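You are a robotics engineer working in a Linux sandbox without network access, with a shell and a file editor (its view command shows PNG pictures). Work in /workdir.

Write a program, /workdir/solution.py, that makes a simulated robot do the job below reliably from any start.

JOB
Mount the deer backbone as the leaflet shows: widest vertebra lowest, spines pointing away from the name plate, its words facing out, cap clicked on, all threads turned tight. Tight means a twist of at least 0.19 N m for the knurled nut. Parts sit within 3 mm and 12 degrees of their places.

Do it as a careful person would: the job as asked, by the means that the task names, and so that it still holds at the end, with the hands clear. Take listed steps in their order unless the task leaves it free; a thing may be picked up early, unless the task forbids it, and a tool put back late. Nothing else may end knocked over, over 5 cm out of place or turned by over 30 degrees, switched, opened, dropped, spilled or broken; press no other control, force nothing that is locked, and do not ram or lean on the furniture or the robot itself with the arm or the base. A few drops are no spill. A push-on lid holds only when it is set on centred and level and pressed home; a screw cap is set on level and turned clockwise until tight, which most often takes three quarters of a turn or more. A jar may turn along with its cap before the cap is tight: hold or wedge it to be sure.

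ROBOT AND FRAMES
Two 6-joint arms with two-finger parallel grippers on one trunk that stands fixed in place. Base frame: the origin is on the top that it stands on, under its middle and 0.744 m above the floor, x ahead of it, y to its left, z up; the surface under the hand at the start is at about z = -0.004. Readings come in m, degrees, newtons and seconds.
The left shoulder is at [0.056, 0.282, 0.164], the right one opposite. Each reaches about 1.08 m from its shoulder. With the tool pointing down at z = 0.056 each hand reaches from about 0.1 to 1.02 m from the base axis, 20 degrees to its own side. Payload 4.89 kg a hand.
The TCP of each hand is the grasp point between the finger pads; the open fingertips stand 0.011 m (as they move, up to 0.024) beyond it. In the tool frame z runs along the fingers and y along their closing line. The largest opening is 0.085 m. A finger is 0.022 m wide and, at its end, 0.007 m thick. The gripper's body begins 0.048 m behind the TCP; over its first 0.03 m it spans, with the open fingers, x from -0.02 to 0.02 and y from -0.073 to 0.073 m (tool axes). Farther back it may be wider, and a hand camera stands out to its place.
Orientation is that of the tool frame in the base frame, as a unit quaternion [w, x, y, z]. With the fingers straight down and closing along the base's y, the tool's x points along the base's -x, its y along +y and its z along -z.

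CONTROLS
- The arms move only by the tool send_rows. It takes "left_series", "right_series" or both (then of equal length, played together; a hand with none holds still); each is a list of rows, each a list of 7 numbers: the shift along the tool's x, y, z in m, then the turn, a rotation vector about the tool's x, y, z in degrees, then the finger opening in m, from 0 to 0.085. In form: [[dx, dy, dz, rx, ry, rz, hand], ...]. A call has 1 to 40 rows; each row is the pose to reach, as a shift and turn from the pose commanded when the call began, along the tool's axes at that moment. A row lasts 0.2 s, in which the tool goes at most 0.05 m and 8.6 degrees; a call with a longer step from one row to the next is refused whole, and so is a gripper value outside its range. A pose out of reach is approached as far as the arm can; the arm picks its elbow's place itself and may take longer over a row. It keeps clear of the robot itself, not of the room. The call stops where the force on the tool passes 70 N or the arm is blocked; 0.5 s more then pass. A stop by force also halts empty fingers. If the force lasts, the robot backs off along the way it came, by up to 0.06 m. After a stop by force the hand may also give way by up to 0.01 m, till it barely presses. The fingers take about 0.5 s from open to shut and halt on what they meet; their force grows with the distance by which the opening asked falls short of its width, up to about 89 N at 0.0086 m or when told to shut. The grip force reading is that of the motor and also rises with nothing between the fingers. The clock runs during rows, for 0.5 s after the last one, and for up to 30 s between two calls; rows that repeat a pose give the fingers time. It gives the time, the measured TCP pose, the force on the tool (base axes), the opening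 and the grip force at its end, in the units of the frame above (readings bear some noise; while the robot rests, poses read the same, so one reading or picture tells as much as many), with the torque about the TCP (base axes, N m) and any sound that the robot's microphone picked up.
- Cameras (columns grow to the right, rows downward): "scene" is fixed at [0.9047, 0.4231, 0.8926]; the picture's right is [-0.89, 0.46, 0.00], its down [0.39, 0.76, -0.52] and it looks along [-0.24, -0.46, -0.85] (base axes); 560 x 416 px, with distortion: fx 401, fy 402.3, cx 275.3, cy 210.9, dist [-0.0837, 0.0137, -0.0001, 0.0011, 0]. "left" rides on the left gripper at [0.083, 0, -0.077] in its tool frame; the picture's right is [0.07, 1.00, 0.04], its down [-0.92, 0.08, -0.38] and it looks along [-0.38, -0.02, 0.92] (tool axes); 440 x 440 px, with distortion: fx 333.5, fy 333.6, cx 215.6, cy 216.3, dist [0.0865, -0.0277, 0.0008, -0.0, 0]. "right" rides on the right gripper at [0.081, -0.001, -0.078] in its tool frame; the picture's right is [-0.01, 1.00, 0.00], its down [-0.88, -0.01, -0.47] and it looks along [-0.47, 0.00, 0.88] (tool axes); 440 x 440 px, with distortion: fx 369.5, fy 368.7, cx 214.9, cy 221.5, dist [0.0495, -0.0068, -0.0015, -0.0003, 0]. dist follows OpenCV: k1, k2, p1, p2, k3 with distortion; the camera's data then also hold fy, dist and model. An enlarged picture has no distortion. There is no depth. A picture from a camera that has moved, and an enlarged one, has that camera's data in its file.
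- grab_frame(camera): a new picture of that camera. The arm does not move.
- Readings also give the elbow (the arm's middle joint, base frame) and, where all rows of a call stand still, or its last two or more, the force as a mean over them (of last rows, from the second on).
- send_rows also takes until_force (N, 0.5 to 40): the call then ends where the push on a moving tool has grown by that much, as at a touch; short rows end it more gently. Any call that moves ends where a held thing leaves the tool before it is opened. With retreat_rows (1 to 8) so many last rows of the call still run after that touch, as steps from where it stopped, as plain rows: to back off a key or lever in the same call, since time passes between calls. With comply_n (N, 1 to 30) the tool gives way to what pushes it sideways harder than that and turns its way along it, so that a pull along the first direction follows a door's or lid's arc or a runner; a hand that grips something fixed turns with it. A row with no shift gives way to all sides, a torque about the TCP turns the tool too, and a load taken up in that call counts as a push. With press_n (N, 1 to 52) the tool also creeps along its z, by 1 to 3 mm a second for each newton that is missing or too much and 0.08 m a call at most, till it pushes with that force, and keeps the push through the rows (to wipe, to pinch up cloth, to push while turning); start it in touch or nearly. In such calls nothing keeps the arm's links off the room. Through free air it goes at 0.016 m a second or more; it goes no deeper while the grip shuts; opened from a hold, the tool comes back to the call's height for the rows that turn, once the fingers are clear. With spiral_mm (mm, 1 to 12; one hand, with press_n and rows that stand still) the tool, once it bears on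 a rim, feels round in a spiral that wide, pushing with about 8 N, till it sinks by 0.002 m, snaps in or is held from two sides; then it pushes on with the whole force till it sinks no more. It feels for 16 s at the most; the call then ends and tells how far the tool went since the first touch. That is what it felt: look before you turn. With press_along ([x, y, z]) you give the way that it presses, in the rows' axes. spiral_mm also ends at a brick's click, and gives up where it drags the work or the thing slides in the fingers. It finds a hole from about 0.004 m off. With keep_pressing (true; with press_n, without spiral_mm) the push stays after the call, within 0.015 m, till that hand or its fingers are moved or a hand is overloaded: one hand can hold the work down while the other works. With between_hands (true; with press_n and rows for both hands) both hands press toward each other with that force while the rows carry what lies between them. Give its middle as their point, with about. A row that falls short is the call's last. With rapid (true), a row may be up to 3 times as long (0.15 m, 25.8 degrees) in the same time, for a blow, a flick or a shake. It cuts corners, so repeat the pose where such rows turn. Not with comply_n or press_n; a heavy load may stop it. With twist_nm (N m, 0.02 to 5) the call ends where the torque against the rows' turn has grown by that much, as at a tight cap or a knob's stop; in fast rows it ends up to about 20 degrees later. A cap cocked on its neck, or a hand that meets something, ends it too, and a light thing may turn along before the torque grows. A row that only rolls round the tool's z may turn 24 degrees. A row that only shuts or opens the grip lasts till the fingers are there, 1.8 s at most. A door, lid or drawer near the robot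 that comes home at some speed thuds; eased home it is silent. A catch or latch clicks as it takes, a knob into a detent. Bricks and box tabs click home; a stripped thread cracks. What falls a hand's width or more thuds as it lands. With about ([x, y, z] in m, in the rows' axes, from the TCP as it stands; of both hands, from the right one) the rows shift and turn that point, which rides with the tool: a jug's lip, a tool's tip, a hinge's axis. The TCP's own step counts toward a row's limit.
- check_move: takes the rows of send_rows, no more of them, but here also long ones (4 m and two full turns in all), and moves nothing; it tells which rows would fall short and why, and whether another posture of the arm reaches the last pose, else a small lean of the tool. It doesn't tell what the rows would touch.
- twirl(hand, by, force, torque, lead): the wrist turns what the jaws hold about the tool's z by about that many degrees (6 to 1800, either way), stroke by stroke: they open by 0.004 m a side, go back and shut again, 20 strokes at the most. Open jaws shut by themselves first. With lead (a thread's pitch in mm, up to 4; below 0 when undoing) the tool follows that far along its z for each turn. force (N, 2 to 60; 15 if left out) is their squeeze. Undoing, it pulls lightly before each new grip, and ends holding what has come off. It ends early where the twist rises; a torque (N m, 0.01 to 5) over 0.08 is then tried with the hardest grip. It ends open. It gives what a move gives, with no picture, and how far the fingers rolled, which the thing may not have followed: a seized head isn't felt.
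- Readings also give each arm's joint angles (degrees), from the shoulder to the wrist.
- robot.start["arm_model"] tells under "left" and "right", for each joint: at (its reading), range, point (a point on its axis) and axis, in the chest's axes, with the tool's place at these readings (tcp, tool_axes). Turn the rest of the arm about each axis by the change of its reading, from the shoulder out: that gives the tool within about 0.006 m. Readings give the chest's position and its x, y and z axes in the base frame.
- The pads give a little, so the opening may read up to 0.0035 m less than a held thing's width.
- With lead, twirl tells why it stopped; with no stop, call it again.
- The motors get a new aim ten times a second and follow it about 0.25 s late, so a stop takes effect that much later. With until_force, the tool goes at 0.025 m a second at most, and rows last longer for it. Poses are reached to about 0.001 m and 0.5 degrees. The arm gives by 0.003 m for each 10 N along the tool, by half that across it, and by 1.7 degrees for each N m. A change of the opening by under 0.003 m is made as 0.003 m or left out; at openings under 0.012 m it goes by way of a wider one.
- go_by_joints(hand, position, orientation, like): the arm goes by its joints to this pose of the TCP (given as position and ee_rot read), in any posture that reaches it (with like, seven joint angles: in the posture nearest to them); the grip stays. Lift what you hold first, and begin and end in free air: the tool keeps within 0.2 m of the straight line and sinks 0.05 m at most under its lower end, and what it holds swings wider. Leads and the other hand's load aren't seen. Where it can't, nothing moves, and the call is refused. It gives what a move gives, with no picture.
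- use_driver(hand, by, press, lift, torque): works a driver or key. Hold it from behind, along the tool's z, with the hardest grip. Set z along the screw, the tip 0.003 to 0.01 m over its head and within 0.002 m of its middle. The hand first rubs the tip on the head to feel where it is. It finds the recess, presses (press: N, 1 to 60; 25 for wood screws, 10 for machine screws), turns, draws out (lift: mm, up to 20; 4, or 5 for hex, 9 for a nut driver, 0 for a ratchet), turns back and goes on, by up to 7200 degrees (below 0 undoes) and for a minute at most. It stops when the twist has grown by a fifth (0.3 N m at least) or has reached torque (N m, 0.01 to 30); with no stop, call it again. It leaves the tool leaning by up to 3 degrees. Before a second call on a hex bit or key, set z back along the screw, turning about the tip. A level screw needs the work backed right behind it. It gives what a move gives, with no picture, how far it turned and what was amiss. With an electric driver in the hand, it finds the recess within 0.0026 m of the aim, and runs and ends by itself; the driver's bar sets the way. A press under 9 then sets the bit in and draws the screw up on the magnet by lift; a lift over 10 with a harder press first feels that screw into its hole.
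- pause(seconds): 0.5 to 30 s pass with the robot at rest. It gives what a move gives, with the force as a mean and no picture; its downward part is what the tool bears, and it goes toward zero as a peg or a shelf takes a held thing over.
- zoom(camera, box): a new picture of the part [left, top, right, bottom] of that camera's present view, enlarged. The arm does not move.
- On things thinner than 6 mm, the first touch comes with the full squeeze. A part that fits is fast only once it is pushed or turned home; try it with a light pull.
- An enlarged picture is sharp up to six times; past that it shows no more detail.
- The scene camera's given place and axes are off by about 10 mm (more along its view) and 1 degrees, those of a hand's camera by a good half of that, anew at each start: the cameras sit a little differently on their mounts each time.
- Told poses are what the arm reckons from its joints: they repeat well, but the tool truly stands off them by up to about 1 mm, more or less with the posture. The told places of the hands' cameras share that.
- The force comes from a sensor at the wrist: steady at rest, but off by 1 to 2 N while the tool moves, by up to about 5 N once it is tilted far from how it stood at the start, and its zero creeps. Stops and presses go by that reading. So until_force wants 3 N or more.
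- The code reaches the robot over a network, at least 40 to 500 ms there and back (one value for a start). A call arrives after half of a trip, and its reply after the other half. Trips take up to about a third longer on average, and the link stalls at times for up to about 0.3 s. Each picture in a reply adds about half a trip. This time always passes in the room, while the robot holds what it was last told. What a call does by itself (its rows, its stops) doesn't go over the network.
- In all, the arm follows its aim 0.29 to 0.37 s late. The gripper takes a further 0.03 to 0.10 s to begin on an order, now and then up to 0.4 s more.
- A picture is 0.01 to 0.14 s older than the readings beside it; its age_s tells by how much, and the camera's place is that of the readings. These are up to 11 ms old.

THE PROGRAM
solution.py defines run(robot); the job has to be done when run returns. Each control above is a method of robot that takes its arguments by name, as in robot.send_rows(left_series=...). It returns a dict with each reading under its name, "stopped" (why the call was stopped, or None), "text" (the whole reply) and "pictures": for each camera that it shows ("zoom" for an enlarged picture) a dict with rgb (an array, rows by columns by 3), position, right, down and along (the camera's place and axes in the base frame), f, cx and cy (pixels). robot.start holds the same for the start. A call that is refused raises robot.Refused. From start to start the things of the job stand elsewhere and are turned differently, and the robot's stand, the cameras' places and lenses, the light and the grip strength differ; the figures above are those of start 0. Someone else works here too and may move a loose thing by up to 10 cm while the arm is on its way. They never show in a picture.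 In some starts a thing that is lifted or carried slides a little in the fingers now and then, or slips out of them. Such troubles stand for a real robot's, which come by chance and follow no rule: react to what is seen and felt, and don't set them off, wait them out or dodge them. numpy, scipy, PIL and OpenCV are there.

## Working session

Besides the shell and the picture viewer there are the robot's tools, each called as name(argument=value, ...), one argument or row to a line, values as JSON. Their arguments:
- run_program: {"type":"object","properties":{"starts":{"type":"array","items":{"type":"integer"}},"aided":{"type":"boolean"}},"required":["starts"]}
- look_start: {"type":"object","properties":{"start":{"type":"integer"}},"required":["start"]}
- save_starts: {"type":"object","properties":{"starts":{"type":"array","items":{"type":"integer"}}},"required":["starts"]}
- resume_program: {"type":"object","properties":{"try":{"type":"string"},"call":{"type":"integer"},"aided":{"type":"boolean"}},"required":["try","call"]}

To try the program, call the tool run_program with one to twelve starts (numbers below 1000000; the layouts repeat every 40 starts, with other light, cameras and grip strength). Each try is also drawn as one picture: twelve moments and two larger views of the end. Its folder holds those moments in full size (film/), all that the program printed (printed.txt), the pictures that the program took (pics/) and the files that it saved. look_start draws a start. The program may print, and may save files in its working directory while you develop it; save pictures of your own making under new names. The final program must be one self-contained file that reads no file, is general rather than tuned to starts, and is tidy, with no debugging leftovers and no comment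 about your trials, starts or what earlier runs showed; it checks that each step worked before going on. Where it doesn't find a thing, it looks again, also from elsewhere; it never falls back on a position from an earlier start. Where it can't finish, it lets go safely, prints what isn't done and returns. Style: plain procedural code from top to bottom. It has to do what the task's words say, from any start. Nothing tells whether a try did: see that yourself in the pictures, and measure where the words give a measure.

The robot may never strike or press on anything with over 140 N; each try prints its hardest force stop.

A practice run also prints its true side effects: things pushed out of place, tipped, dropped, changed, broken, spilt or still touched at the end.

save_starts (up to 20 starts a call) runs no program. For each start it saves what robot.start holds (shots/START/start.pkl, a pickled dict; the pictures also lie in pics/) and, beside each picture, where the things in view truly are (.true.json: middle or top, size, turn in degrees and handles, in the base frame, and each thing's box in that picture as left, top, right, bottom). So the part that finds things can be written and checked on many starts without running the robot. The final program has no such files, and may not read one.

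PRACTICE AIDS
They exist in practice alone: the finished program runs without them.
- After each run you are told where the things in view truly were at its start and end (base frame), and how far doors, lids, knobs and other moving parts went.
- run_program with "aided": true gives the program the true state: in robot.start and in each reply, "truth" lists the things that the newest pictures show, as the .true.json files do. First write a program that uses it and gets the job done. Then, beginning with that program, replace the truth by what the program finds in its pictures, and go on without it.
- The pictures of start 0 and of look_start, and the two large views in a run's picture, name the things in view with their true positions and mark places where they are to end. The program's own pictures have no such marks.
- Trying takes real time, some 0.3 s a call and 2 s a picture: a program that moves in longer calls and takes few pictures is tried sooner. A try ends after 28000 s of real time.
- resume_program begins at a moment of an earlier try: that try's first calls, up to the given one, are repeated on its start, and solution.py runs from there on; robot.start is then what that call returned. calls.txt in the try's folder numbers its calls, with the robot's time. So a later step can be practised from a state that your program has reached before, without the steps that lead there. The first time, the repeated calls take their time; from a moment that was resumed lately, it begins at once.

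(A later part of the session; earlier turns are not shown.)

```bash
cd /workdir && grep -v ' \. [lr] \| fit ' runs/028_start128/log.txt | awk '/try_mounting vertebra 6/{f=1} f' | cut -c1-210 | head -50; grep -n "move_leaflet <" runs/028_start128/log.txt | cut -c1-150
```

```text
  797.5 c421 try_mounting vertebra 6
  797.5 c421   search stand
  797.5 c421     = search [] cpu 0.0
  797.5 c421   search vertebra 6
  797.5 c421     = search [] cpu 0.0
  797.5 c421   make_plan vertebra 6
  797.5 c421     = make_plan {cost=0.1301 hand=right grasp={pose=<-0.0 15.2 22.6 y180.0 l180.0> width=0.0559 gap=0.0689 cost=0.0000 final=True} spin=0} cpu 0.0
  797.5 c421   look_closely right vertebra 6 102.6387
  803.6 c424     recognise [bone] view157 [220.4555, 218.2565]
  803.6 c424       = recognise [[0.6985 bone5 <434.3 -263.9 6.3 y-77.7 l0.0>] [0.3998 bone0 <434.4 -263.9 1.9 y-77.7 l0.0>] [0.3883 bone1 <434.3 -263.9 2.7 y-77.7 l0.0>] [0.4172 bone2 <434.3 -263.9 3.6 y-77.7 l
  803.6 c424     = look_closely view157 cpu 3.8
  803.6 c424   make_plan vertebra 6
  803.6 c424     = make_plan {cost=1.0119 hand=left grasp={pose=<-0.0 15.2 22.6 y180.0 l180.0> width=0.0559 gap=0.0689 cost=0.0000 final=True} spin=0} cpu 0.1
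  803.6 c424   = try_mounting None cpu 4.0
  803.6 c424 try_mounting vertebra 6
  803.6 c424   search stand
  803.6 c424     = search [] cpu 0.0
  803.6 c424   search vertebra 6
  803.6 c424     = search [] cpu 0.0
  803.6 c424   make_plan vertebra 6
  803.6 c424     = make_plan {cost=1.0119 hand=left grasp={pose=<-0.0 15.2 22.6 y180.0 l180.0> width=0.0559 gap=0.0689 cost=0.0000 final=True} spin=0} cpu 0.1
  803.6 c424   look_closely left vertebra 6 102.2836
  813.7 c428     refit_board [view159] 0.0040
  813.7 c428       = refit_board <466.7 -56.0 5.6 y122.9 l0.0> cpu 0.0
  813.7 c428     recognise [bone] view158 [221.1323, 220.5157]
  813.7 c428       = recognise [[0.7345 bone5 <434.8 -263.0 6.1 y-77.5 l0.0>] [0.4049 bone0 <434.8 -263.0 2.1 y-77.5 l0.0>] [0.4246 bone1 <434.8 -263.0 3.0 y-77.4 l0.0>] [0.4285 bone2 <434.8 -263.0 3.6 y-77.5 l
  813.7 c428     = look_closely view158 cpu 4.0
  813.7 c428   make_plan vertebra 6
  813.7 c428     = make_plan {cost=0.9302 hand=right grasp={pose=<-0.0 15.2 25.2 y180.0 l180.0> width=0.0559 gap=0.0689 cost=0.8000 final=True} spin=0} cpu 0.1
  813.7 c428   = try_mounting None cpu 4.2
  813.7 c428 try_mounting vertebra 6
  813.7 c428   search stand
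  813.7 c428     = search [] cpu 0.0
  813.7 c428   search vertebra 6
  813.7 c428     = search [] cpu 0.0
  813.7 c428   make_plan vertebra 6
  813.7 c428     = make_plan {cost=0.9302 hand=right grasp={pose=<-0.0 15.2 25.2 y180.0 l180.0> width=0.0559 gap=0.0689 cost=0.8000 final=True} spin=0} cpu 0.1
  813.7 c428   look_closely right vertebra 6 102.4578
  824.1 c432     refit_board [view161] 0.0040
  824.1 c432       = refit_board <466.5 -56.2 5.6 y122.7 l0.0> cpu 0.0
  824.1 c432     recognise [bone] view160 [218.6841, 221.1607]
  824.1 c432       = recognise [[0.7048 bone5 <434.4 -264.0 6.3 y-77.7 l0.0>] [0.3997 bone0 <434.5 -264.0 2.0 y-77.7 l0.0>] [0.3971 bone1 <434.5 -264.0 2.9 y-77.7 l0.0>] [0.4249 bone2 <434.5 -264.0 3.6 y-77.8 l
  824.1 c432     = look_closely view160 cpu 3.7
  824.1 c432   make_plan vertebra 6
  824.1 c432     = make_plan {cost=1.0127 hand=left grasp={pose=<-0.0 15.2 22.6 y180.0 l180.0> width=0.0559 gap=0.0689 cost=0.0000 final=True} spin=0} cpu 0.1
  824.1 c432   = try_mounting None cpu 3.8
  824.1 c432 try_mounting vertebra 6
  824.1 c432   search stand
  824.1 c432     = search [] cpu 0.0
  824.1 c432   search vertebra 6
150:  187.6 c74    move_leaflet <346.2 -215.5 -3.4 y116.2 l0.0>
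617:  561.5 c288   move_leaflet <389.5 -282.9 -3.4 y116.2 l0.0>
1217:  954.9 c481 move_leaflet <312.6 -237.2 -3.4 y116.2 l0.0>
```

```bash
cd /workdir && grep -v ' \. [lr] ' runs/028_start125/log.txt | awk '/try_mounting cap/{f=1} f' | grep -v "search" | cut -c1-230 | head -64; ls runs/028_start125/
```

```text
  887.9 c483 try_mounting cap
  890.0 c485     scan view186 [0.5327, -0.0342, 0.0019] [stand]
  890.0 c486       recognise [stand] view187 [218.9416, 221.3645]
  890.0 c486         = recognise [[0.6686 stand3 <532.9 -34.5 2.2 y-91.5 l0.0>]] cpu 0.7
  890.0 c486       = scan None cpu 2.3
  890.0 c486   make_plan cap
  890.0 c486     moving_plan cap <0.0 0.0 0.0 y0.0 l90.0> <function make_plan.<locals>.mounting_cost at 0x7f67be1285e0>
  890.0 c486       = moving_plan None cpu 0.2
  890.0 c486     moving_plan cap <0.0 0.0 0.0 y-81.1 l90.0> functools.partial(<function make_plan.<locals>.tipping_cost at 0x7f67bd76e660>, array([[ 1.,  0.,  0.,  0.],
       [ 0.,  0., -1.,  0.],
       [ 0.,  1.,  0.,  0.],
       [ 0.,  0.,  0.,  1.]]))
  890.0 c486       = moving_plan None cpu 0.2
  890.0 c486     = make_plan None cpu 0.6
  890.0 c486   look_closely left cap 0
  896.6 c489     refit_board [view189] 0.0040
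  896.6 c489       fit board [189] <489.4 -78.6 1.9 y78.6 l0.0> -> <488.3 -78.4 1.9 y78.6 l0.0> [0.04]
  896.6 c489       = refit_board <489.4 -78.6 1.9 y78.6 l0.0> cpu 0.0
  896.6 c489     fit cap [188] <626.5 297.7 -8.7 y-81.1 l90.0> -> <626.9 297.4 -1.3 y-81.4 l90.2> [0.85]
  896.6 c489     fit cap [188] <626.9 297.4 -1.4 y-81.4 l90.0> -> <626.9 297.4 -0.9 y-81.4 l90.0> [0.86]
  896.6 c489     recognise [cap] view188 [218.947, 222.3053]
  896.6 c489       = recognise [[0.8563 cap3 <626.9 297.4 -0.8 y-81.4 l90.0>]] cpu 0.3
  896.6 c489     = look_closely view188 cpu 0.8
  896.6 c489   make_plan cap
  896.6 c489     moving_plan cap <0.0 0.0 0.0 y0.0 l90.0> <function make_plan.<locals>.mounting_cost at 0x7f67be088900>
  896.6 c489       = moving_plan None cpu 0.2
  896.6 c489     moving_plan cap <0.0 0.0 0.0 y-81.4 l90.0> functools.partial(<function make_plan.<locals>.tipping_cost at 0x7f67be08b600>, array([[ 1.,  0.,  0.,  0.],
       [ 0.,  0., -1.,  0.],
       [ 0.,  1.,  0.,  0.],
       [ 0.,  0.,  0.,  1.]]))
  896.6 c489       = moving_plan None cpu 0.2
  896.6 c489     = make_plan None cpu 0.4
  896.6 c489   TROUBLE no hand can take the cap where it lies
  896.6 c489 try_mounting cap
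  896.6 c489   make_plan cap
  896.6 c489     moving_plan cap <0.0 0.0 0.0 y0.0 l90.0> <function make_plan.<locals>.mounting_cost at 0x7f67be08b600>
  896.6 c489       = moving_plan None cpu 0.2
  896.6 c489     moving_plan cap <0.0 0.0 0.0 y-81.4 l90.0> functools.partial(<function make_plan.<locals>.tipping_cost at 0x7f67be088900>, array([[ 1.,  0.,  0.,  0.],
       [ 0.,  0., -1.,  0.],
       [ 0.,  1.,  0.,  0.],
       [ 0.,  0.,  0.,  1.]]))
  896.6 c489       = moving_plan None cpu 0.2
  896.6 c489     = make_plan None cpu 0.4
  896.6 c489   look_closely left cap 0
  899.8 c492     refit_board [view191] 0.0040
  899.8 c492       fit board [191] <489.4 -78.6 1.9 y78.6 l0.0> -> <488.3 -78.4 1.9 y78.7 l0.0> [0.05]
  899.8 c492       = refit_board <489.4 -78.6 1.9 y78.6 l0.0> cpu 0.0
  899.8 c492     fit cap [190] <626.9 297.4 -0.9 y-81.4 l90.0> -> <627.0 297.6 0.3 y-81.4 l91.2> [0.86]
  899.8 c492     fit cap [190] <627.0 297.6 0.1 y-81.4 l90.0> -> <627.0 297.6 -0.7 y-81.4 l90.0> [0.85]
  899.8 c492     recognise [cap] view190 [219.0635, 221.8012]
  899.8 c492       = recognise [[0.8508 cap3 <627.0 297.6 -0.7 y-81.4 l90.0>]] cpu 0.3
  899.8 c492     = look_closely view190 cpu 0.8
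  899.8 c492   make_plan cap
  899.8 c492     = make_plan {cost=10.0711 hand=right grasp={pose=<0.0 23.1 8.9 y90.0 l110.0> width=0.0139 gap=0.0269 cost=3.6500 final=True} spin=180} cpu 0.1
  899.8 c492   = try_mounting None cpu 1.4
  899.8 c492 try_mounting cap
  899.8 c492   make_plan cap
  899.8 c492     = make_plan {cost=10.0711 hand=right grasp={pose=<0.0 23.1 8.9 y90.0 l110.0> width=0.0139 gap=0.0269 cost=3.6500 final=True} spin=180} cpu 0.1
  899.8 c492   leaflet_refuge {cost=10.0711 hand=right grasp={pose=<0.0 23.1 8.9 y90.0 l110.0> width=0.0139 gap=0.0269 cost=3.6500 final=True} spin=180}
  899.8 c492     = leaflet_refuge <311.7 80.3 -7.1 y74.5 l0.0> cpu 2.4
  899.8 c492   move_leaflet <311.7 80.3 -7.1 y74.5 l0.0>
  918.3 c498     measure_leaflet
  925.8 c503       find_leaflet [view192 view193] <311.8 80.4 -7.1 y74.7 l0.0>
  925.8 c503         = find_leaflet <312.6 81.2 -7.1 y74.5 l0.0> cpu 0.4
calls.txt
film
film.png
log.pkl
log.txt
noway489.pkl
noway507.pkl
noway511.pkl
noway514.pkl
noway517.pkl
noway520.pkl
noway527.pkl
noway531.pkl
noway534.pkl
noway537.pkl
noway540.pkl
pics
printed.txt
solution.py
```

```bash
cd /workdir && export OMP_NUM_THREADS=1; for s in 120 123 124 125 127 128; do echo == $s; grep "fit board" runs/028_start$s/log.txt | head -7| cut -c1-200; done; python lv.py 028_125 0 1 2 188 189 191 p; cat src/e_fit.py
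```

```text
== 120
    7.6 c4         fit board [0, 1] <527.8 -65.0 5.0 y105.0 l0.0> -> <534.2 -83.5 5.0 y103.9 l0.0> [0.68 0.75]
    7.6 c4         fit board [0, 1] <534.2 -83.5 5.0 y103.9 l0.0> -> <534.2 -83.5 5.0 y103.9 l0.0> [0.68 0.76]
    7.6 c4         fit board [0, 1] <534.2 -83.5 5.0 y103.9 l0.0> -> <534.2 -83.5 5.0 y103.9 l0.0> [0.68 0.76]
   49.3 c31      fit board [0, 1, 2] <534.2 -83.5 5.7 y103.9 l0.0> -> <530.3 -72.1 5.7 y103.5 l0.0> [0.61 0.64 0.58]
  123.8 c59      fit board [0, 2, 19, 35, 41] <530.3 -72.1 5.7 y103.5 l0.0> -> <530.6 -72.3 5.7 y103.2 l0.0> [0.58 0.58 0.8  0.72 0.39]
  252.5 c137       fit board [76] <530.6 -72.3 5.7 y103.2 l0.0> -> <531.5 -72.1 5.7 y103.2 l0.0> [0.67]
  300.1 c154       fit board [80] <531.5 -72.1 5.7 y103.2 l0.0> -> <531.3 -72.2 5.7 y103.3 l0.0> [0.6]
== 123
    7.5 c4         fit board [0, 1] <490.0 -10.0 5.0 y90.0 l0.0> -> <492.2 -6.0 5.0 y89.6 l0.0> [0.83 0.87]
    7.5 c4         fit board [0, 1] <492.2 -6.0 5.0 y89.6 l0.0> -> <492.3 -6.0 5.0 y89.6 l0.0> [0.83 0.88]
    7.5 c4         fit board [0, 1] <492.3 -6.0 5.0 y89.6 l0.0> -> <492.3 -6.0 5.0 y89.6 l0.0> [0.83 0.88]
   46.3 c31      fit board [0, 1, 2] <492.3 -6.0 4.1 y89.6 l0.0> -> <495.9 -10.9 4.1 y89.3 l0.0> [0.83 0.67 0.83]
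  137.3 c63      fit board [0, 2, 19, 35, 44] <495.9 -10.9 4.1 y89.3 l0.0> -> <496.6 -15.1 4.1 y89.2 l0.0> [0.76 0.89 0.95 0.92 0.78]
  556.8 c319       fit board [130] <496.6 -15.1 4.1 y89.2 l0.0> -> <497.7 -16.4 4.1 y89.2 l0.0> [0.73]
  679.4 c402       fit board [155] <497.7 -16.4 4.1 y89.2 l0.0> -> <497.3 -14.7 4.1 y89.2 l0.0> [0.91]
== 124
    8.7 c4         fit board [0, 1] <471.6 -31.5 5.0 y93.0 l0.0> -> <474.1 -58.6 5.0 y92.8 l0.0> [0.66 0.77]
    8.7 c4         fit board [0, 1] <474.1 -58.6 5.0 y92.8 l0.0> -> <474.2 -58.6 5.0 y92.8 l0.0> [0.66 0.77]
    8.7 c4         fit board [0, 1] <474.2 -58.6 5.0 y92.8 l0.0> -> <474.2 -58.6 5.0 y92.8 l0.0> [0.66 0.77]
   65.0 c32      fit board [0, 1, 2] <474.2 -58.6 1.2 y92.8 l0.0> -> <479.3 -48.7 1.2 y92.7 l0.0> [0.48 0.6  0.53]
  168.3 c65      fit board [0, 2, 19, 35, 45] <479.3 -48.7 1.2 y92.7 l0.0> -> <480.1 -52.9 1.2 y92.7 l0.0> [0.54 0.4  0.7  0.42 0.53]
  415.9 c176       fit board [84] <480.1 -52.9 1.2 y92.7 l0.0> -> <480.0 -52.9 1.2 y92.6 l0.0> [0.75]
  639.8 c289       fit board [117] <480.0 -52.9 1.2 y92.6 l0.0> -> <481.2 -52.0 1.2 y92.6 l0.0> [0.8]
== 125
    7.8 c4         fit board [0, 1] <482.8 -129.2 5.0 y78.0 l0.0> -> <484.5 -97.1 5.0 y78.6 l0.0> [0.78 0.79]
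    7.8 c4         fit board [0, 1] <484.5 -97.1 5.0 y78.6 l0.0> -> <484.8 -97.1 5.0 y78.6 l0.0> [0.78 0.79]
    7.8 c4         fit board [0, 1] <484.8 -97.1 5.0 y78.6 l0.0> -> <486.4 -89.0 5.0 y78.6 l0.0> [0.78 0.33]
   50.4 c31      fit board [0, 1, 2] <486.4 -89.0 1.9 y78.6 l0.0> -> <489.4 -78.6 1.9 y78.6 l0.0> [0.26 0.73 0.24]
  216.9 c88      fit board [0, 2, 19, 35, 45, 54, 61, 68] <489.4 -78.6 1.9 y78.6 l0.0> -> <489.2 -78.3 1.9 y78.6 l0.0> [0.26 0.24 0.2  0.25 0.26 0.34 0.32 0.21]
  259.9 c115       fit board [86] <489.4 -78.6 1.9 y78.6 l0.0> -> <489.7 -74.8 1.9 y78.7 l0.0> [0.13]
  425.1 c218       fit board [119] <489.4 -78.6 1.9 y78.6 l0.0> -> <490.0 -74.2 1.9 y78.7 l0.0> [0.09]
== 127
    7.7 c4         fit board [0, 1] <499.5 -200.2 5.0 y87.0 l0.0> -> <503.6 -193.6 5.0 y87.9 l0.0> [0.57 0.29]
    7.7 c4         fit board [0, 1] <503.6 -193.6 5.0 y87.9 l0.0> -> <503.7 -193.6 5.0 y87.9 l0.0> [0.58 0.28]
    7.7 c4         fit board [0, 1] <503.7 -193.6 5.0 y87.9 l0.0> -> <503.7 -193.5 5.0 y87.9 l0.0> [0.57 0.29]
   67.6 c32      fit board [0, 1, 2] <503.7 -193.5 10.0 y87.9 l0.0> -> <495.9 -198.5 10.0 y87.5 l0.0> [0.46 0.38 0.28]
  171.2 c71      fit board [0, 2, 19, 29, 40, 48] <503.7 -193.5 10.0 y87.9 l0.0> -> <494.7 -199.8 10.0 y87.4 l0.0> [0.39 0.36 0.47 0.36 0.2  0.59]
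  344.2 c157       fit board [88] <494.7 -199.8 10.0 y87.4 l0.0> -> <492.6 -199.7 10.0 y87.2 l0.0> [0.78]
  596.5 c311       fit board [137] <492.6 -199.7 10.0 y87.2 l0.0> -> <492.5 -199.7 10.0 y87.2 l0.0> [0.63]
== 128
    7.9 c4         fit board [0, 1] <476.9 -74.6 5.0 y123.0 l0.0> -> <467.6 -54.1 5.0 y122.7 l0.0> [0.72 0.48]
    7.9 c4         fit board [0, 1] <467.6 -54.1 5.0 y122.7 l0.0> -> <467.5 -53.7 5.0 y122.7 l0.0> [0.72 0.48]
    7.9 c4         fit board [0, 1] <467.5 -53.7 5.0 y122.7 l0.0> -> <467.5 -53.7 5.0 y122.7 l0.0> [0.72 0.48]
   52.2 c31      fit board [0, 1, 2] <467.5 -53.7 5.6 y122.7 l0.0> -> <466.6 -56.4 5.6 y123.1 l0.0> [0.56 0.52 0.38]
  178.7 c72      fit board [0, 2, 19, 34, 46, 54] <466.6 -56.4 5.6 y123.1 l0.0> -> <466.1 -56.4 5.6 y122.9 l0.0> [0.56 0.38 0.71 0.54 0.58 0.53]
  371.9 c169       fit board [91] <466.1 -56.4 5.6 y122.9 l0.0> -> <465.8 -56.6 5.6 y122.8 l0.0> [0.83]
  813.7 c428       fit board [159] <465.8 -56.6 5.6 y122.8 l0.0> -> <466.7 -56.0 5.6 y122.9 l0.0> [0.8]
# ---------------------------------------------------------------- fitting shapes to pictures

CAMERA_DOUBT = np.r_[np.full(3, 7 * MM), np.full(3, np.radians(0.8))]
VIEW_DOUBT = {True: 0.3 * MM, False: 6 * MM}  # how far views may disagree, by whether their camera is calibrated


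def hidden_by(thing, points, eye):
    """Which points the thing's solids hide from the eye, all in the thing's frame."""
    form, scale = shape_of(thing), scale_of(thing)
    normals, offsets = form['planes'][:, :3].astype(np.float32), form['planes'][:, 3] * scale + 0.1 * MM
    here = points.astype(np.float32) @ normals.T + offsets.astype(np.float32)
    change = (normals @ eye + offsets).astype(np.float32) - here
    crossing = -here / np.where(change == 0, 1e-9, change)
    enters = np.maximum.reduceat(np.where(change < 0, crossing, 0), form['firsts'], axis=1)
    leaves = np.minimum.reduceat(np.where(change >= 0, crossing, 1), form['firsts'], axis=1)
    return (np.maximum(enters, 0) < leaves).any(1)


def outline(thing, pose, view, count=260, others=()):
    """Points on the edges that the thing would show in this view, with their pixels and the edges' normals there."""
    form, scale = shape_of(thing), scale_of(thing)
    eye = carry(inverse(pose), camera(view)[:3, 3])
    facing = (form['planes'] @ np.r_[eye / scale, 1] > 0)[form['sides']]
    edges = [form['edges'][(facing[:, 0] != facing[:, 1]) | (facing[:, 0] & form['creases'])]]
    lifts = [np.zeros((len(edges[0]), 3))]
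    for loop, normal, depth in form['marks']:
        if unit(eye - loop[0, 0] * scale) @ normal > (0.6 if depth else 0.2):
            edges.append(loop)
            lifts.append(np.tile(normal * depth, (len(loop), 1)))
    first_mark, edges, lifts = len(edges[0]), np.concatenate(edges) * scale, np.concatenate(lifts)
    along = edges[:, 1] - edges[:, 0]
    ends = np.r_[0, np.cumsum(np.linalg.norm(unit(edges[:, 1] - eye) - unit(edges[:, 0] - eye), axis=1))]
    rows, columns = view['open'].shape
    step = min(ends[-1] / count, 4 * rows / count / view['f'])
    share, index = np.modf(np.interp(np.arange(step / 2, ends[-1], step), ends, np.arange(len(ends))))
    index = index.astype(int)
    local = edges[index, 0] + share[:, None] * along[index]
    points = carry(pose, local)
    pixels = project(view, points)
    shown = ((pixels > 2) & (pixels < [columns - 3, rows - 3])).all(1)
    shown[shown] = view['open'][tuple(pixels[shown, ::-1].astype(int).T)]
    in_view = shown.mean()
    shown[shown] = (index[shown] < first_mark) | ~view['glare'][tuple(pixels[shown, ::-1].astype(int).T)]
    shown[shown] = ~hidden_by(thing, (local + lifts[index])[shown], eye)
    unhidden = max(1, shown.sum())
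    for other, place in others:
        back = inverse(place)
        shown[shown] = ~hidden_by(other, carry(back, points[shown]), carry(back @ pose, eye))
    tangents = unit(project(view, carry(pose, local + 1e-4 * unit(along[index]))[shown]) - pixels[shown])
    return {'points': points[shown], 'pixels': pixels[shown], 'normals': tangents[:, ::-1] * [1, -1],
            'marks': index[shown] >= first_mark, 'in_view': in_view * shown.sum() / unhidden}


def pixels_per_metre(view, point):
    return view['f'] / max(carry(inverse(camera(view)), point)[2], 0.03)


def gradients(image, blur):
    image = cv2.GaussianBlur(image.astype(np.float32), (0, 0), blur)
    return cv2.Sobel(image, -1, 1, 0, scale=1 / 8), cv2.Sobel(image, -1, 0, 1, scale=1 / 8)


def edge_maps(view, shrink):
    """For each of twelve directions, how clearly the shrunk picture shows an edge across it."""
    cache = view['cache']
    if shrink not in cache:
        dx, dy = gradients(cv2.resize(view['tones'], None, fx=1 / shrink, fy=1 / shrink, interpolation=cv2.INTER_AREA), 0.7)
        xx, xy, yy = (dx * dx).sum(2), (dx * dy).sum(2), (dy * dy).sum(2)
        floor = 1.2 * np.sqrt(np.percentile(xx + yy, 35))
        across = [np.sqrt(np.maximum(xx * np.cos(a) ** 2 + xy * np.sin(2 * a) + yy * np.sin(a) ** 2, 0))
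                  for a in np.arange(12, dtype=np.float32) * np.float32(np.pi / 12)]
        clear = [np.maximum(across[k] - 1.5 * across[k - 6] - floor, 0) for k in range(12)]
        heed = cv2.resize(view['heed'], xx.shape[::-1], interpolation=cv2.INTER_AREA) if 'heed' in view else 1
        cache[shrink] = np.array([cv2.GaussianBlur(heed * edge / (edge + 4 + floor), (0, 0), 0.7) for edge in clear])
    return cache[shrink]


def best_shift(view, edge, reach, grain):
    """The shift in pixels, by up to reach metres, that lays these edges best on the picture, and how well."""
    if len(edge['points']) < 12:
        return np.zeros(2), 0.0
    density = pixels_per_metre(view, edge['points'].mean(0))
    shrink = int(np.clip(round(grain * density), 1, 8))
    span = int(np.clip(reach * density / shrink, 2, 90))
    cache = view['cache']
    if (shrink, span) not in cache:
        padded = np.pad(edge_maps(view, shrink), ((0, 0), (span, span + 1), (span, span + 1)), constant_values=0.05)
        cache[shrink, span] = sliding_window_view(padded, (2 * span + 1, 2 * span + 1), (1, 2))
    columns, rows = ((edge['pixels'] + 0.5) / shrink).astype(int).T
    directions = np.round(np.arctan2(edge['normals'][:, 1], edge['normals'][:, 0]) * 12 / np.pi).astype(int) % 12
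    scores = cache[shrink, span][directions, rows, columns].mean(0)
    row, column = np.unravel_index(scores.argmax(), scores.shape)
    return shrink * (np.array([column, row]) - span), scores.max()


def edge_offsets(view, pixels, normals, spread):
    """How far along each normal the picture shows the likeliest edge, and how clear that edge is (0 to 1)."""
    cache = view['cache']
    if 'slopes' not in cache:
        cache['slopes'] = gradients(view['tones'], 1.1)
        cache['noise'] = np.percentile(np.linalg.norm(cache['slopes'][0], axis=2), 40)
    steps = np.arange(-int(2.5 * spread) - 2, int(2.5 * spread) + 3)
    tangents = normals[:, ::-1] * [1, -1]
    spots = pixels[:, None] + steps[:, None] * normals[:, None]
    dx, dy = (sum(cv2.remap(slope, (spots + side * tangents[:, None]).astype(np.float32), None, cv2.INTER_LINEAR)
                  for side in (-2, 0, 2)) / 3 for slope in cache['slopes'])
    across, along = (np.linalg.norm(dx * way[:, None, :1] + dy * way[:, None, 1:], axis=2) for way in (normals, tangents))
    strength = np.maximum(across - 1.5 * along - 1.3 * cache['noise'], 0)[:, 1:-1]
    before, here, after = across[:, :-2], across[:, 1:-1], across[:, 2:]
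    clear = np.where((here > before) & (here >= after), strength / (strength + 0.5 + cache['noise']), 0)
    places = steps[1:-1] + np.clip(0.5 * (before - after) / np.minimum(before - 2 * here + after, -1e-6), -0.5, 0.5)
    best = np.arange(len(pixels)), (clear * np.exp(-0.5 * (places / spread) ** 2)).argmax(1)
    return places[best], clear[best]


def backing(edge, weights):
    """How well an outline is seen, from 0 to 1. The worst of its sides, directions and marks counts for half."""
    offsets = edge['pixels'] - edge['pixels'].mean(0)
    main = np.linalg.eigh(edge['normals'].T @ edge['normals'])[1]
    groups = [*(offsets @ main > 0).T, np.abs(edge['normals'] @ main[:, 0]) > 0.7, edge['marks']]
    return (weights.mean() + min(weights[side].mean() for group in groups for side in (group, ~group) if side.sum() > 4)) / 2


def fit(thing, guess, views, doubt, reach=0.0, others=(), calibrate=(), scale_doubt=0.0):
    """Lay the thing's shape on the views. Gives its pose and, for each view, the share of its edges that are seen.

    doubt is how far the guess may be off: along x, y and z in m, then about x, y and z in degrees. With reach, each
    view is first searched that far round the guess. The cameras named in calibrate and the kit's scale are corrected too.
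    """
    grain, views = shape_of(thing)['grain'], [vivid(view) if thing['kind'] == 'cap' else view for view in views]
    doubts = np.r_[doubt[:3], np.radians(doubt[3:]), scale_doubt,
                   np.concatenate([CAMERA_DOUBT * (hand in calibrate) for hand in HANDS]),
                   np.repeat([VIEW_DOUBT[view['hand'] in [*state['stand_z'], *calibrate]] for view in views], 2) * (len(views) > 1)]
    pose, moved = guess.copy(), np.zeros(len(doubts))
    for spread in ([None] if reach else []) + [2.2 * grain, 1.6 * grain, 1.1 * grain, 0.8 * grain, 0.6 * grain, 0.5 * grain, 0.5 * grain]:
        pivot = carry(pose, middle(thing))
        matrices, misses, support = [np.eye(len(doubts))], [-moved], []
        for number, view in enumerate(views):
            edge = outline(thing, pose, view, others=others)
            if len(edge['points']) < 12:
                support.append(0.0)
                continue
            lens, normals = camera(view), edge['normals']
            first = next(k for k, earlier in enumerate(views) if np.allclose(earlier['told'], view['told'], atol=3e-4))
            own = slice(19 + 2 * first, 21 + 2 * first)
            local = carry(inverse(lens), edge['points'])
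            density = view['f'] / local[:, 2]
            if spread is None:
                offsets, weights = normals @ best_shift(view, edge, reach, grain)[0], np.ones(len(normals))
            else:
                pixels = edge['pixels'] + density[:, None] * (moved * doubts)[own]
                width = np.clip(spread * np.median(density), 1.2, 16)
                offsets, clear = edge_offsets(view, pixels, normals, width)
                weights = clear * np.exp(-0.5 * (offsets / width) ** 2)
                support.append(backing(edge, weights))
            pull = np.c_[normals, -(normals * local[:, :2]).sum(1) / local[:, 2]]
            world = pull @ lens[:3, :3].T
            matrix = np.zeros((len(normals), len(doubts)))
            matrix[:, :7] = np.c_[world, np.cross(edge['points'] - pivot, world),
                                  (world * (edge['points'] - pose[:3, 3])).sum(1)]
            column = 7 + 6 * HANDS.index(view['hand'])
            matrix[:, column:column + 6] = -np.c_[pull, np.cross(local, pull)]
            matrix[:, own] = normals
            trust = np.sqrt(weights) / np.maximum(grain, 1.5 / density)
            matrices.append(matrix * doubts * trust[:, None])
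            misses.append(offsets / density * trust)
        matrix, miss = np.vstack(matrices), np.concatenate(misses)
        change = np.linalg.solve(matrix.T @ matrix, matrix.T @ miss)
        moved += change
        change *= doubts
        pose = shift(*(pivot + change[:3])) @ turn(change[3:6], np.degrees(1)) @ shift(*-pivot) @ pose
        state['scale'] *= 1 + change[6]
        for hand, part in zip(HANDS, (change[7:13], change[13:19])):
            state['correction'][hand] = state['correction'][hand] @ shift(*part[:3]) @ turn(part[3:], np.degrees(1))
    return pose, np.array(support)
```

View /workdir/tmp/m.png

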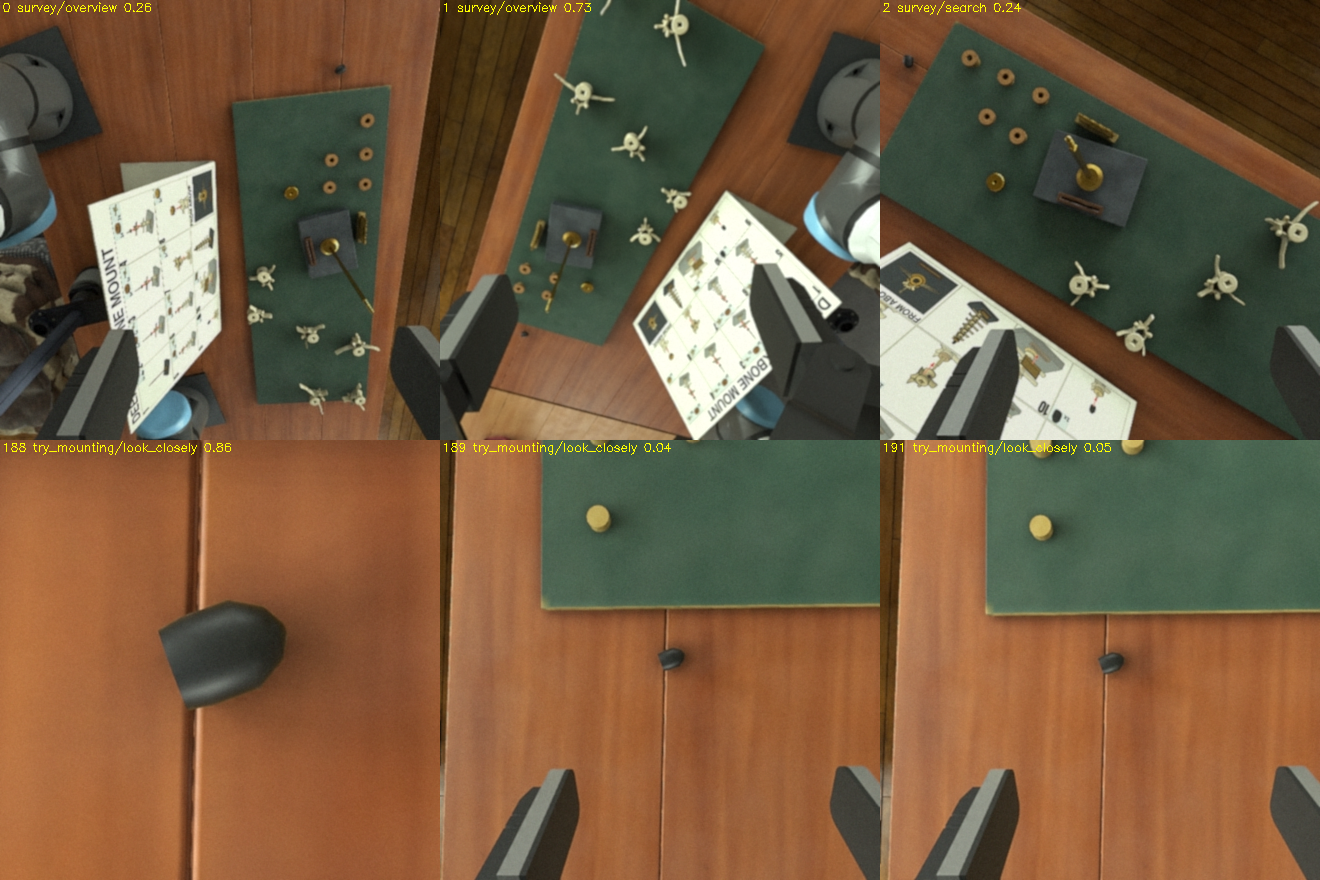

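```bash
cd /workdir && sed -n '1040,1080p;1255,1272p' runs/028_start124/log.txt | cut -c1-150 | sed 's/  */ /g'
```

```text
 1032.2 c479 . l 16 <469.7 -73.3 247.4 y-54.3 l179.7> g36.0/36.1 G 0.1 F [0.5, -1.2, -0.4] Q -0.04 
 1033.5 c480 . l 1 <469.7 -73.3 247.4 y-54.4 l179.6> g36.0/36.1 G 0.1 F [0.6, -1.2, -0.4] Q -0.05 
 1035.2 c481 . l 1 <469.7 -73.3 247.5 y-54.4 l179.6> g22.0/26.9 G 18.4 F [0.7, -1.0, -0.5] Q -0.04 
 1041.6 c482 . l 16 {'twist_nm': 0.07} <469.8 -73.1 247.1 y-22.1 l179.9> g22.0/26.9 G 18.6 F [0.5, -0.8, -2.9] Q -0.06 
 1044.0 c483 . l 1 <469.7 -73.1 247.9 y-22.1 l179.9> g36.0/36.1 G 0.0 F [0.6, -1.1, -0.6] Q -0.05 
 1048.3 c484 . l 16 <469.6 -73.1 247.6 y-54.4 l179.7> g36.0/36.1 G 0.0 F [0.4, -0.6, -0.7] Q -0.04 
 1049.6 c485 . l 1 <470.2 -73.6 248.2 y-54.4 l179.7> g36.0/36.1 G 0.0 F [0.6, -0.4, -0.5] Q -0.03 
 1051.1 c486 . l 1 <470.1 -73.5 248.4 y-53.9 l179.7> g22.0/26.9 G 18.1 F [0.4, -0.3, -0.2] Q -0.03 
 1056.4 c487 . l 16 {'twist_nm': 0.07} <470.2 -73.5 247.8 y-22.0 l179.6> g22.0/26.9 G 18.4 F [0.7, -0.3, -0.3] Q -0.04 
 1058.8 c488 . l 1 <470.5 -73.4 248.3 y-22.0 l179.6> g36.0/36.1 G 0.0 F [0.8, -0.7, -0.3] Q -0.03 
 1063.2 c489 . l 16 <470.4 -73.5 248.2 y-54.5 l179.7> g36.0/36.1 G 0.1 F [0.6, -1.3, -0.2] Q -0.04 
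 1064.4 c490 . l 1 <470.4 -73.5 248.3 y-54.5 l179.7> g36.0/36.1 G 0.1 F [0.6, -0.6, -0.5] Q -0.05 
 1066.0 c491 . l 1 <470.5 -73.4 248.3 y-54.5 l179.7> g22.0/26.3 G 18.8 F [0.3, -0.4, -0.3] Q -0.04 
 1067.5 c492 . l 16 {'twist_nm': 0.07} <470.4 -73.4 247.8 y-79.9 l179.7> g22.0/26.0 G 17.2 F [0.0, -1.1, -0.1] Q -0.08 stopped in row 3 (left hand)
 1070.1 c493 . l 3 <470.4 -73.4 247.8 y-84.5 l179.7> g22.0/26.0 G 17.2 F [0.4, -0.5, -0.4] Q -0.01 
 1072.7 c494 . l 1 <470.5 -73.5 248.4 y-84.5 l179.7> g36.0/36.4 G 0.1 F [0.9, -0.6, -0.6] Q -0.04 
 1074.6 c495 . l 4 <470.5 -73.5 248.3 y-53.9 l179.7> g36.0/36.4 G 0.1 F [0.7, -1.1, -0.5] Q -0.05 
 1075.9 c496 . l 1 <469.7 -73.1 248.2 y-53.5 l179.7> g36.0/36.4 G 0.0 F [0.9, -0.6, -0.4] Q -0.06 
 1077.5 c497 . l 1 <469.7 -73.2 248.1 y-53.5 l179.7> g22.0/26.0 G 19.2 F [0.7, -1.3, -0.3] Q -0.07 
 1083.6 c498 . l 16 {'twist_nm': 0.07} <469.7 -73.3 246.8 y-21.7 l179.8> g22.0/26.0 G 18.9 F [0.5, -0.6, -2.7] Q -0.03 
 1086.0 c499 . l 1 <469.5 -73.4 247.7 y-21.7 l179.8> g36.0/36.4 G 0.0 F [0.6, -0.6, -0.4] Q -0.07 
 1090.3 c500 . l 16 <469.4 -73.5 247.5 y-54.3 l179.8> g36.0/36.4 G 0.1 F [0.9, -0.4, -0.4] Q -0.07 
 1091.7 c501 . l 1 <470.5 -74.0 247.6 y-54.4 l179.8> g36.0/36.4 G 0.0 F [0.3, -0.7, -0.6] Q -0.05 
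 1093.0 c502 . l 1 <469.9 -72.4 247.7 y-54.4 l179.7> g36.0/36.4 G 0.0 F [0.3, -0.4, -0.7] Q -0.04 
 1094.3 c503 . l 1 <469.3 -73.4 247.7 y-54.4 l179.8> g36.0/36.4 G 0.2 F [0.4, -0.7, -0.2] Q -0.04 
 1096.0 c504 . l 1 <469.2 -73.4 247.8 y-54.3 l179.7> g22.0/26.3 G 18.0 F [0.4, -0.6, 0.1] Q -0.04 
 1101.7 c505 . l 16 {'twist_nm': 0.07} <469.9 -73.5 247.5 y-22.1 l179.9> g22.0/26.0 G 17.5 F [0.5, -0.7, 0.2] Q -0.06 
 1104.1 c506 . l 1 <470.0 -73.8 248.0 y-22.1 l179.8> g36.0/36.4 G 0.0 F [1.0, -0.9, -0.3] Q -0.06 
 1108.4 c507 . l 16 <469.8 -73.9 247.7 y-54.0 l179.9> g36.0/36.4 G 0.0 F [0.8, -0.5, -0.4] Q -0.04 
 1109.6 c508 . l 1 <469.9 -73.9 247.7 y-54.1 l179.9> g36.0/36.4 G 0.0 F [0.6, -0.6, -0.2] Q -0.03 
 1111.3 c509 . l 1 <470.2 -73.0 248.3 y-54.0 l179.9> g22.0/26.3 G 18.4 F [1.0, -0.6, -0.6] Q -0.03 
 1115.6 c510 . l 16 {'twist_nm': 0.07} <470.0 -73.0 248.3 y-22.3 l179.8> g22.0/26.3 G 17.9 F [0.9, -0.1, 0.1] Q -0.04 
 1117.2 c511 . l 1 <470.0 -73.0 248.3 y-22.3 l179.8> g36.0/36.4 G 0.1 F [0.9, -0.6, -0.4] Q -0.04 
 1121.5 c512 . l 16 <469.9 -73.1 247.9 y-54.1 l179.6> g36.0/36.4 G 0.0 F [0.9, -0.7, -0.4] Q -0.06 
 1122.8 c513 . l 1 <469.9 -73.1 247.8 y-54.1 l179.7> g36.0/36.4 G 0.0 F [0.5, -0.6, -0.3] Q -0.06 
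 1124.5 c514 . l 1 <469.9 -73.1 247.9 y-54.1 l179.6> g22.0/26.3 G 18.4 F [0.8, -0.7, -0.2] Q -0.05 
 1129.0 c515 . l 16 {'twist_nm': 0.07} <469.7 -73.2 247.9 y-22.3 l179.8> g22.0/26.3 G 17.8 F [1.1, -0.6, 0.1] Q 0.0 stopped in row 16 (left hand): 
 1130.8 c516 . l 3 <469.7 -73.2 247.9 y-27.9 l179.9> g22.0/26.3 G 18.2 F [0.6, -0.5, -0.2] Q 0.02 
 1132.1 c517 . l 1 <469.7 -73.3 247.9 y-28.2 l179.8> g36.0/36.4 G 0.1 F [0.6, -0.5, -0.1] Q -0.04 
 1136.4 c518 . l 16 <469.8 -73.3 247.7 y-54.0 l179.8> g36.0/36.4 G 0.1 F [0.6, -0.2, 0.1] Q -0.06 
 1137.9 c519 . l 1 <469.6 -73.4 247.9 y-54.1 l179.8> g0.0/26.0 G 31.7 F [0.4, -0.6, 0.2] Q -0.06 
 1426.6 c658 . l 16 <470.6 -75.0 247.8 y-54.7 l179.7> g36.0/36.4 G 0.0 F [0.7, -0.7, -0.5] Q -0.08 
 1428.0 c659 . l 1 <471.1 -74.3 247.7 y-54.2 l179.6> g36.0/36.4 G 0.0 F [0.8, -1.0, -0.4] Q -0.07 
 1429.5 c660 . l 1 <471.0 -74.2 247.6 y-54.2 l179.6> g22.0/26.3 G 18.4 F [1.1, -0.5, 0.0] Q -0.05 
 1433.8 c661 . l 16 {'twist_nm': 0.07} <470.8 -74.4 247.6 y-22.3 l179.9> g22.0/26.3 G 18.5 F [0.9, -0.3, 0.1] Q 0.01 
 1435.3 c662 . l 1 <470.8 -74.4 247.5 y-22.3 l179.9> g36.0/36.4 G 0.0 F [1.0, -0.9, 0.0] Q -0.04 
 1439.7 c663 . l 16 <470.7 -74.5 247.2 y-54.6 l179.8> g36.0/36.4 G 0.1 F [0.8, -0.2, -0.3] Q -0.06 
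 1441.2 c664 . l 1 <470.7 -74.5 247.3 y-54.1 l179.8> g0.0/26.3 G 32.0 F [0.8, -0.1, -0.1] Q -0.06 
 1441.2 c664 bear_down left 10.5600 -0.3000 0.0015
 1442.5 c665 . l 1 <470.7 -74.5 247.3 y-54.0 l179.8> g0.0/26.3 G 31.8 F [0.4, 0.2, 4.3] Q -0.02 
 1443.8 c666 . l 1 <470.7 -74.5 247.3 y-54.0 l179.8> g0.0/26.3 G 31.7 F [-0.2, 0.9, 8.6] Q 0.01 
 1445.2 c667 . l 1 <470.7 -74.5 247.3 y-54.0 l179.8> g0.0/26.3 G 31.7 F [-0.2, 0.7, 8.5] Q 0.01 
 1446.5 c668 . l 1 <470.7 -74.6 247.2 y-54.0 l179.9> g0.0/26.3 G 31.7 F [-0.7, 0.8, 10.7] Q 0.0 
 1446.5 c668 = bear_down None cpu 0.0
 1448.2 c669 . l 3 <471.5 -75.1 247.2 y-59.7 l179.7> g0.0/26.3 G 31.8 F [0.8, -0.2, 10.3] Q 0.1 
 1450.0 c670 . l 3 <471.2 -75.1 247.2 y-65.9 l179.9> g0.0/26.3 G 32.0 F [0.2, 0.1, 10.2] Q 0.11 
 1451.7 c671 . l 3 <471.5 -75.4 247.1 y-72.2 l179.8> g0.0/26.3 G 31.6 F [0.3, -0.2, 10.1] Q 0.12 
 1453.5 c672 . l 3 <471.3 -75.1 247.1 y-77.9 l179.7> g0.0/26.3 G 31.5 F [1.2, -0.6, 9.9] Q 0.13 
 1455.2 c673 . l 3 <471.1 -75.1 247.1 y-84.0 l179.8> g0.0/26.3 G 31.7 F [0.8, -0.7, 10.1] Q 0.11 
```

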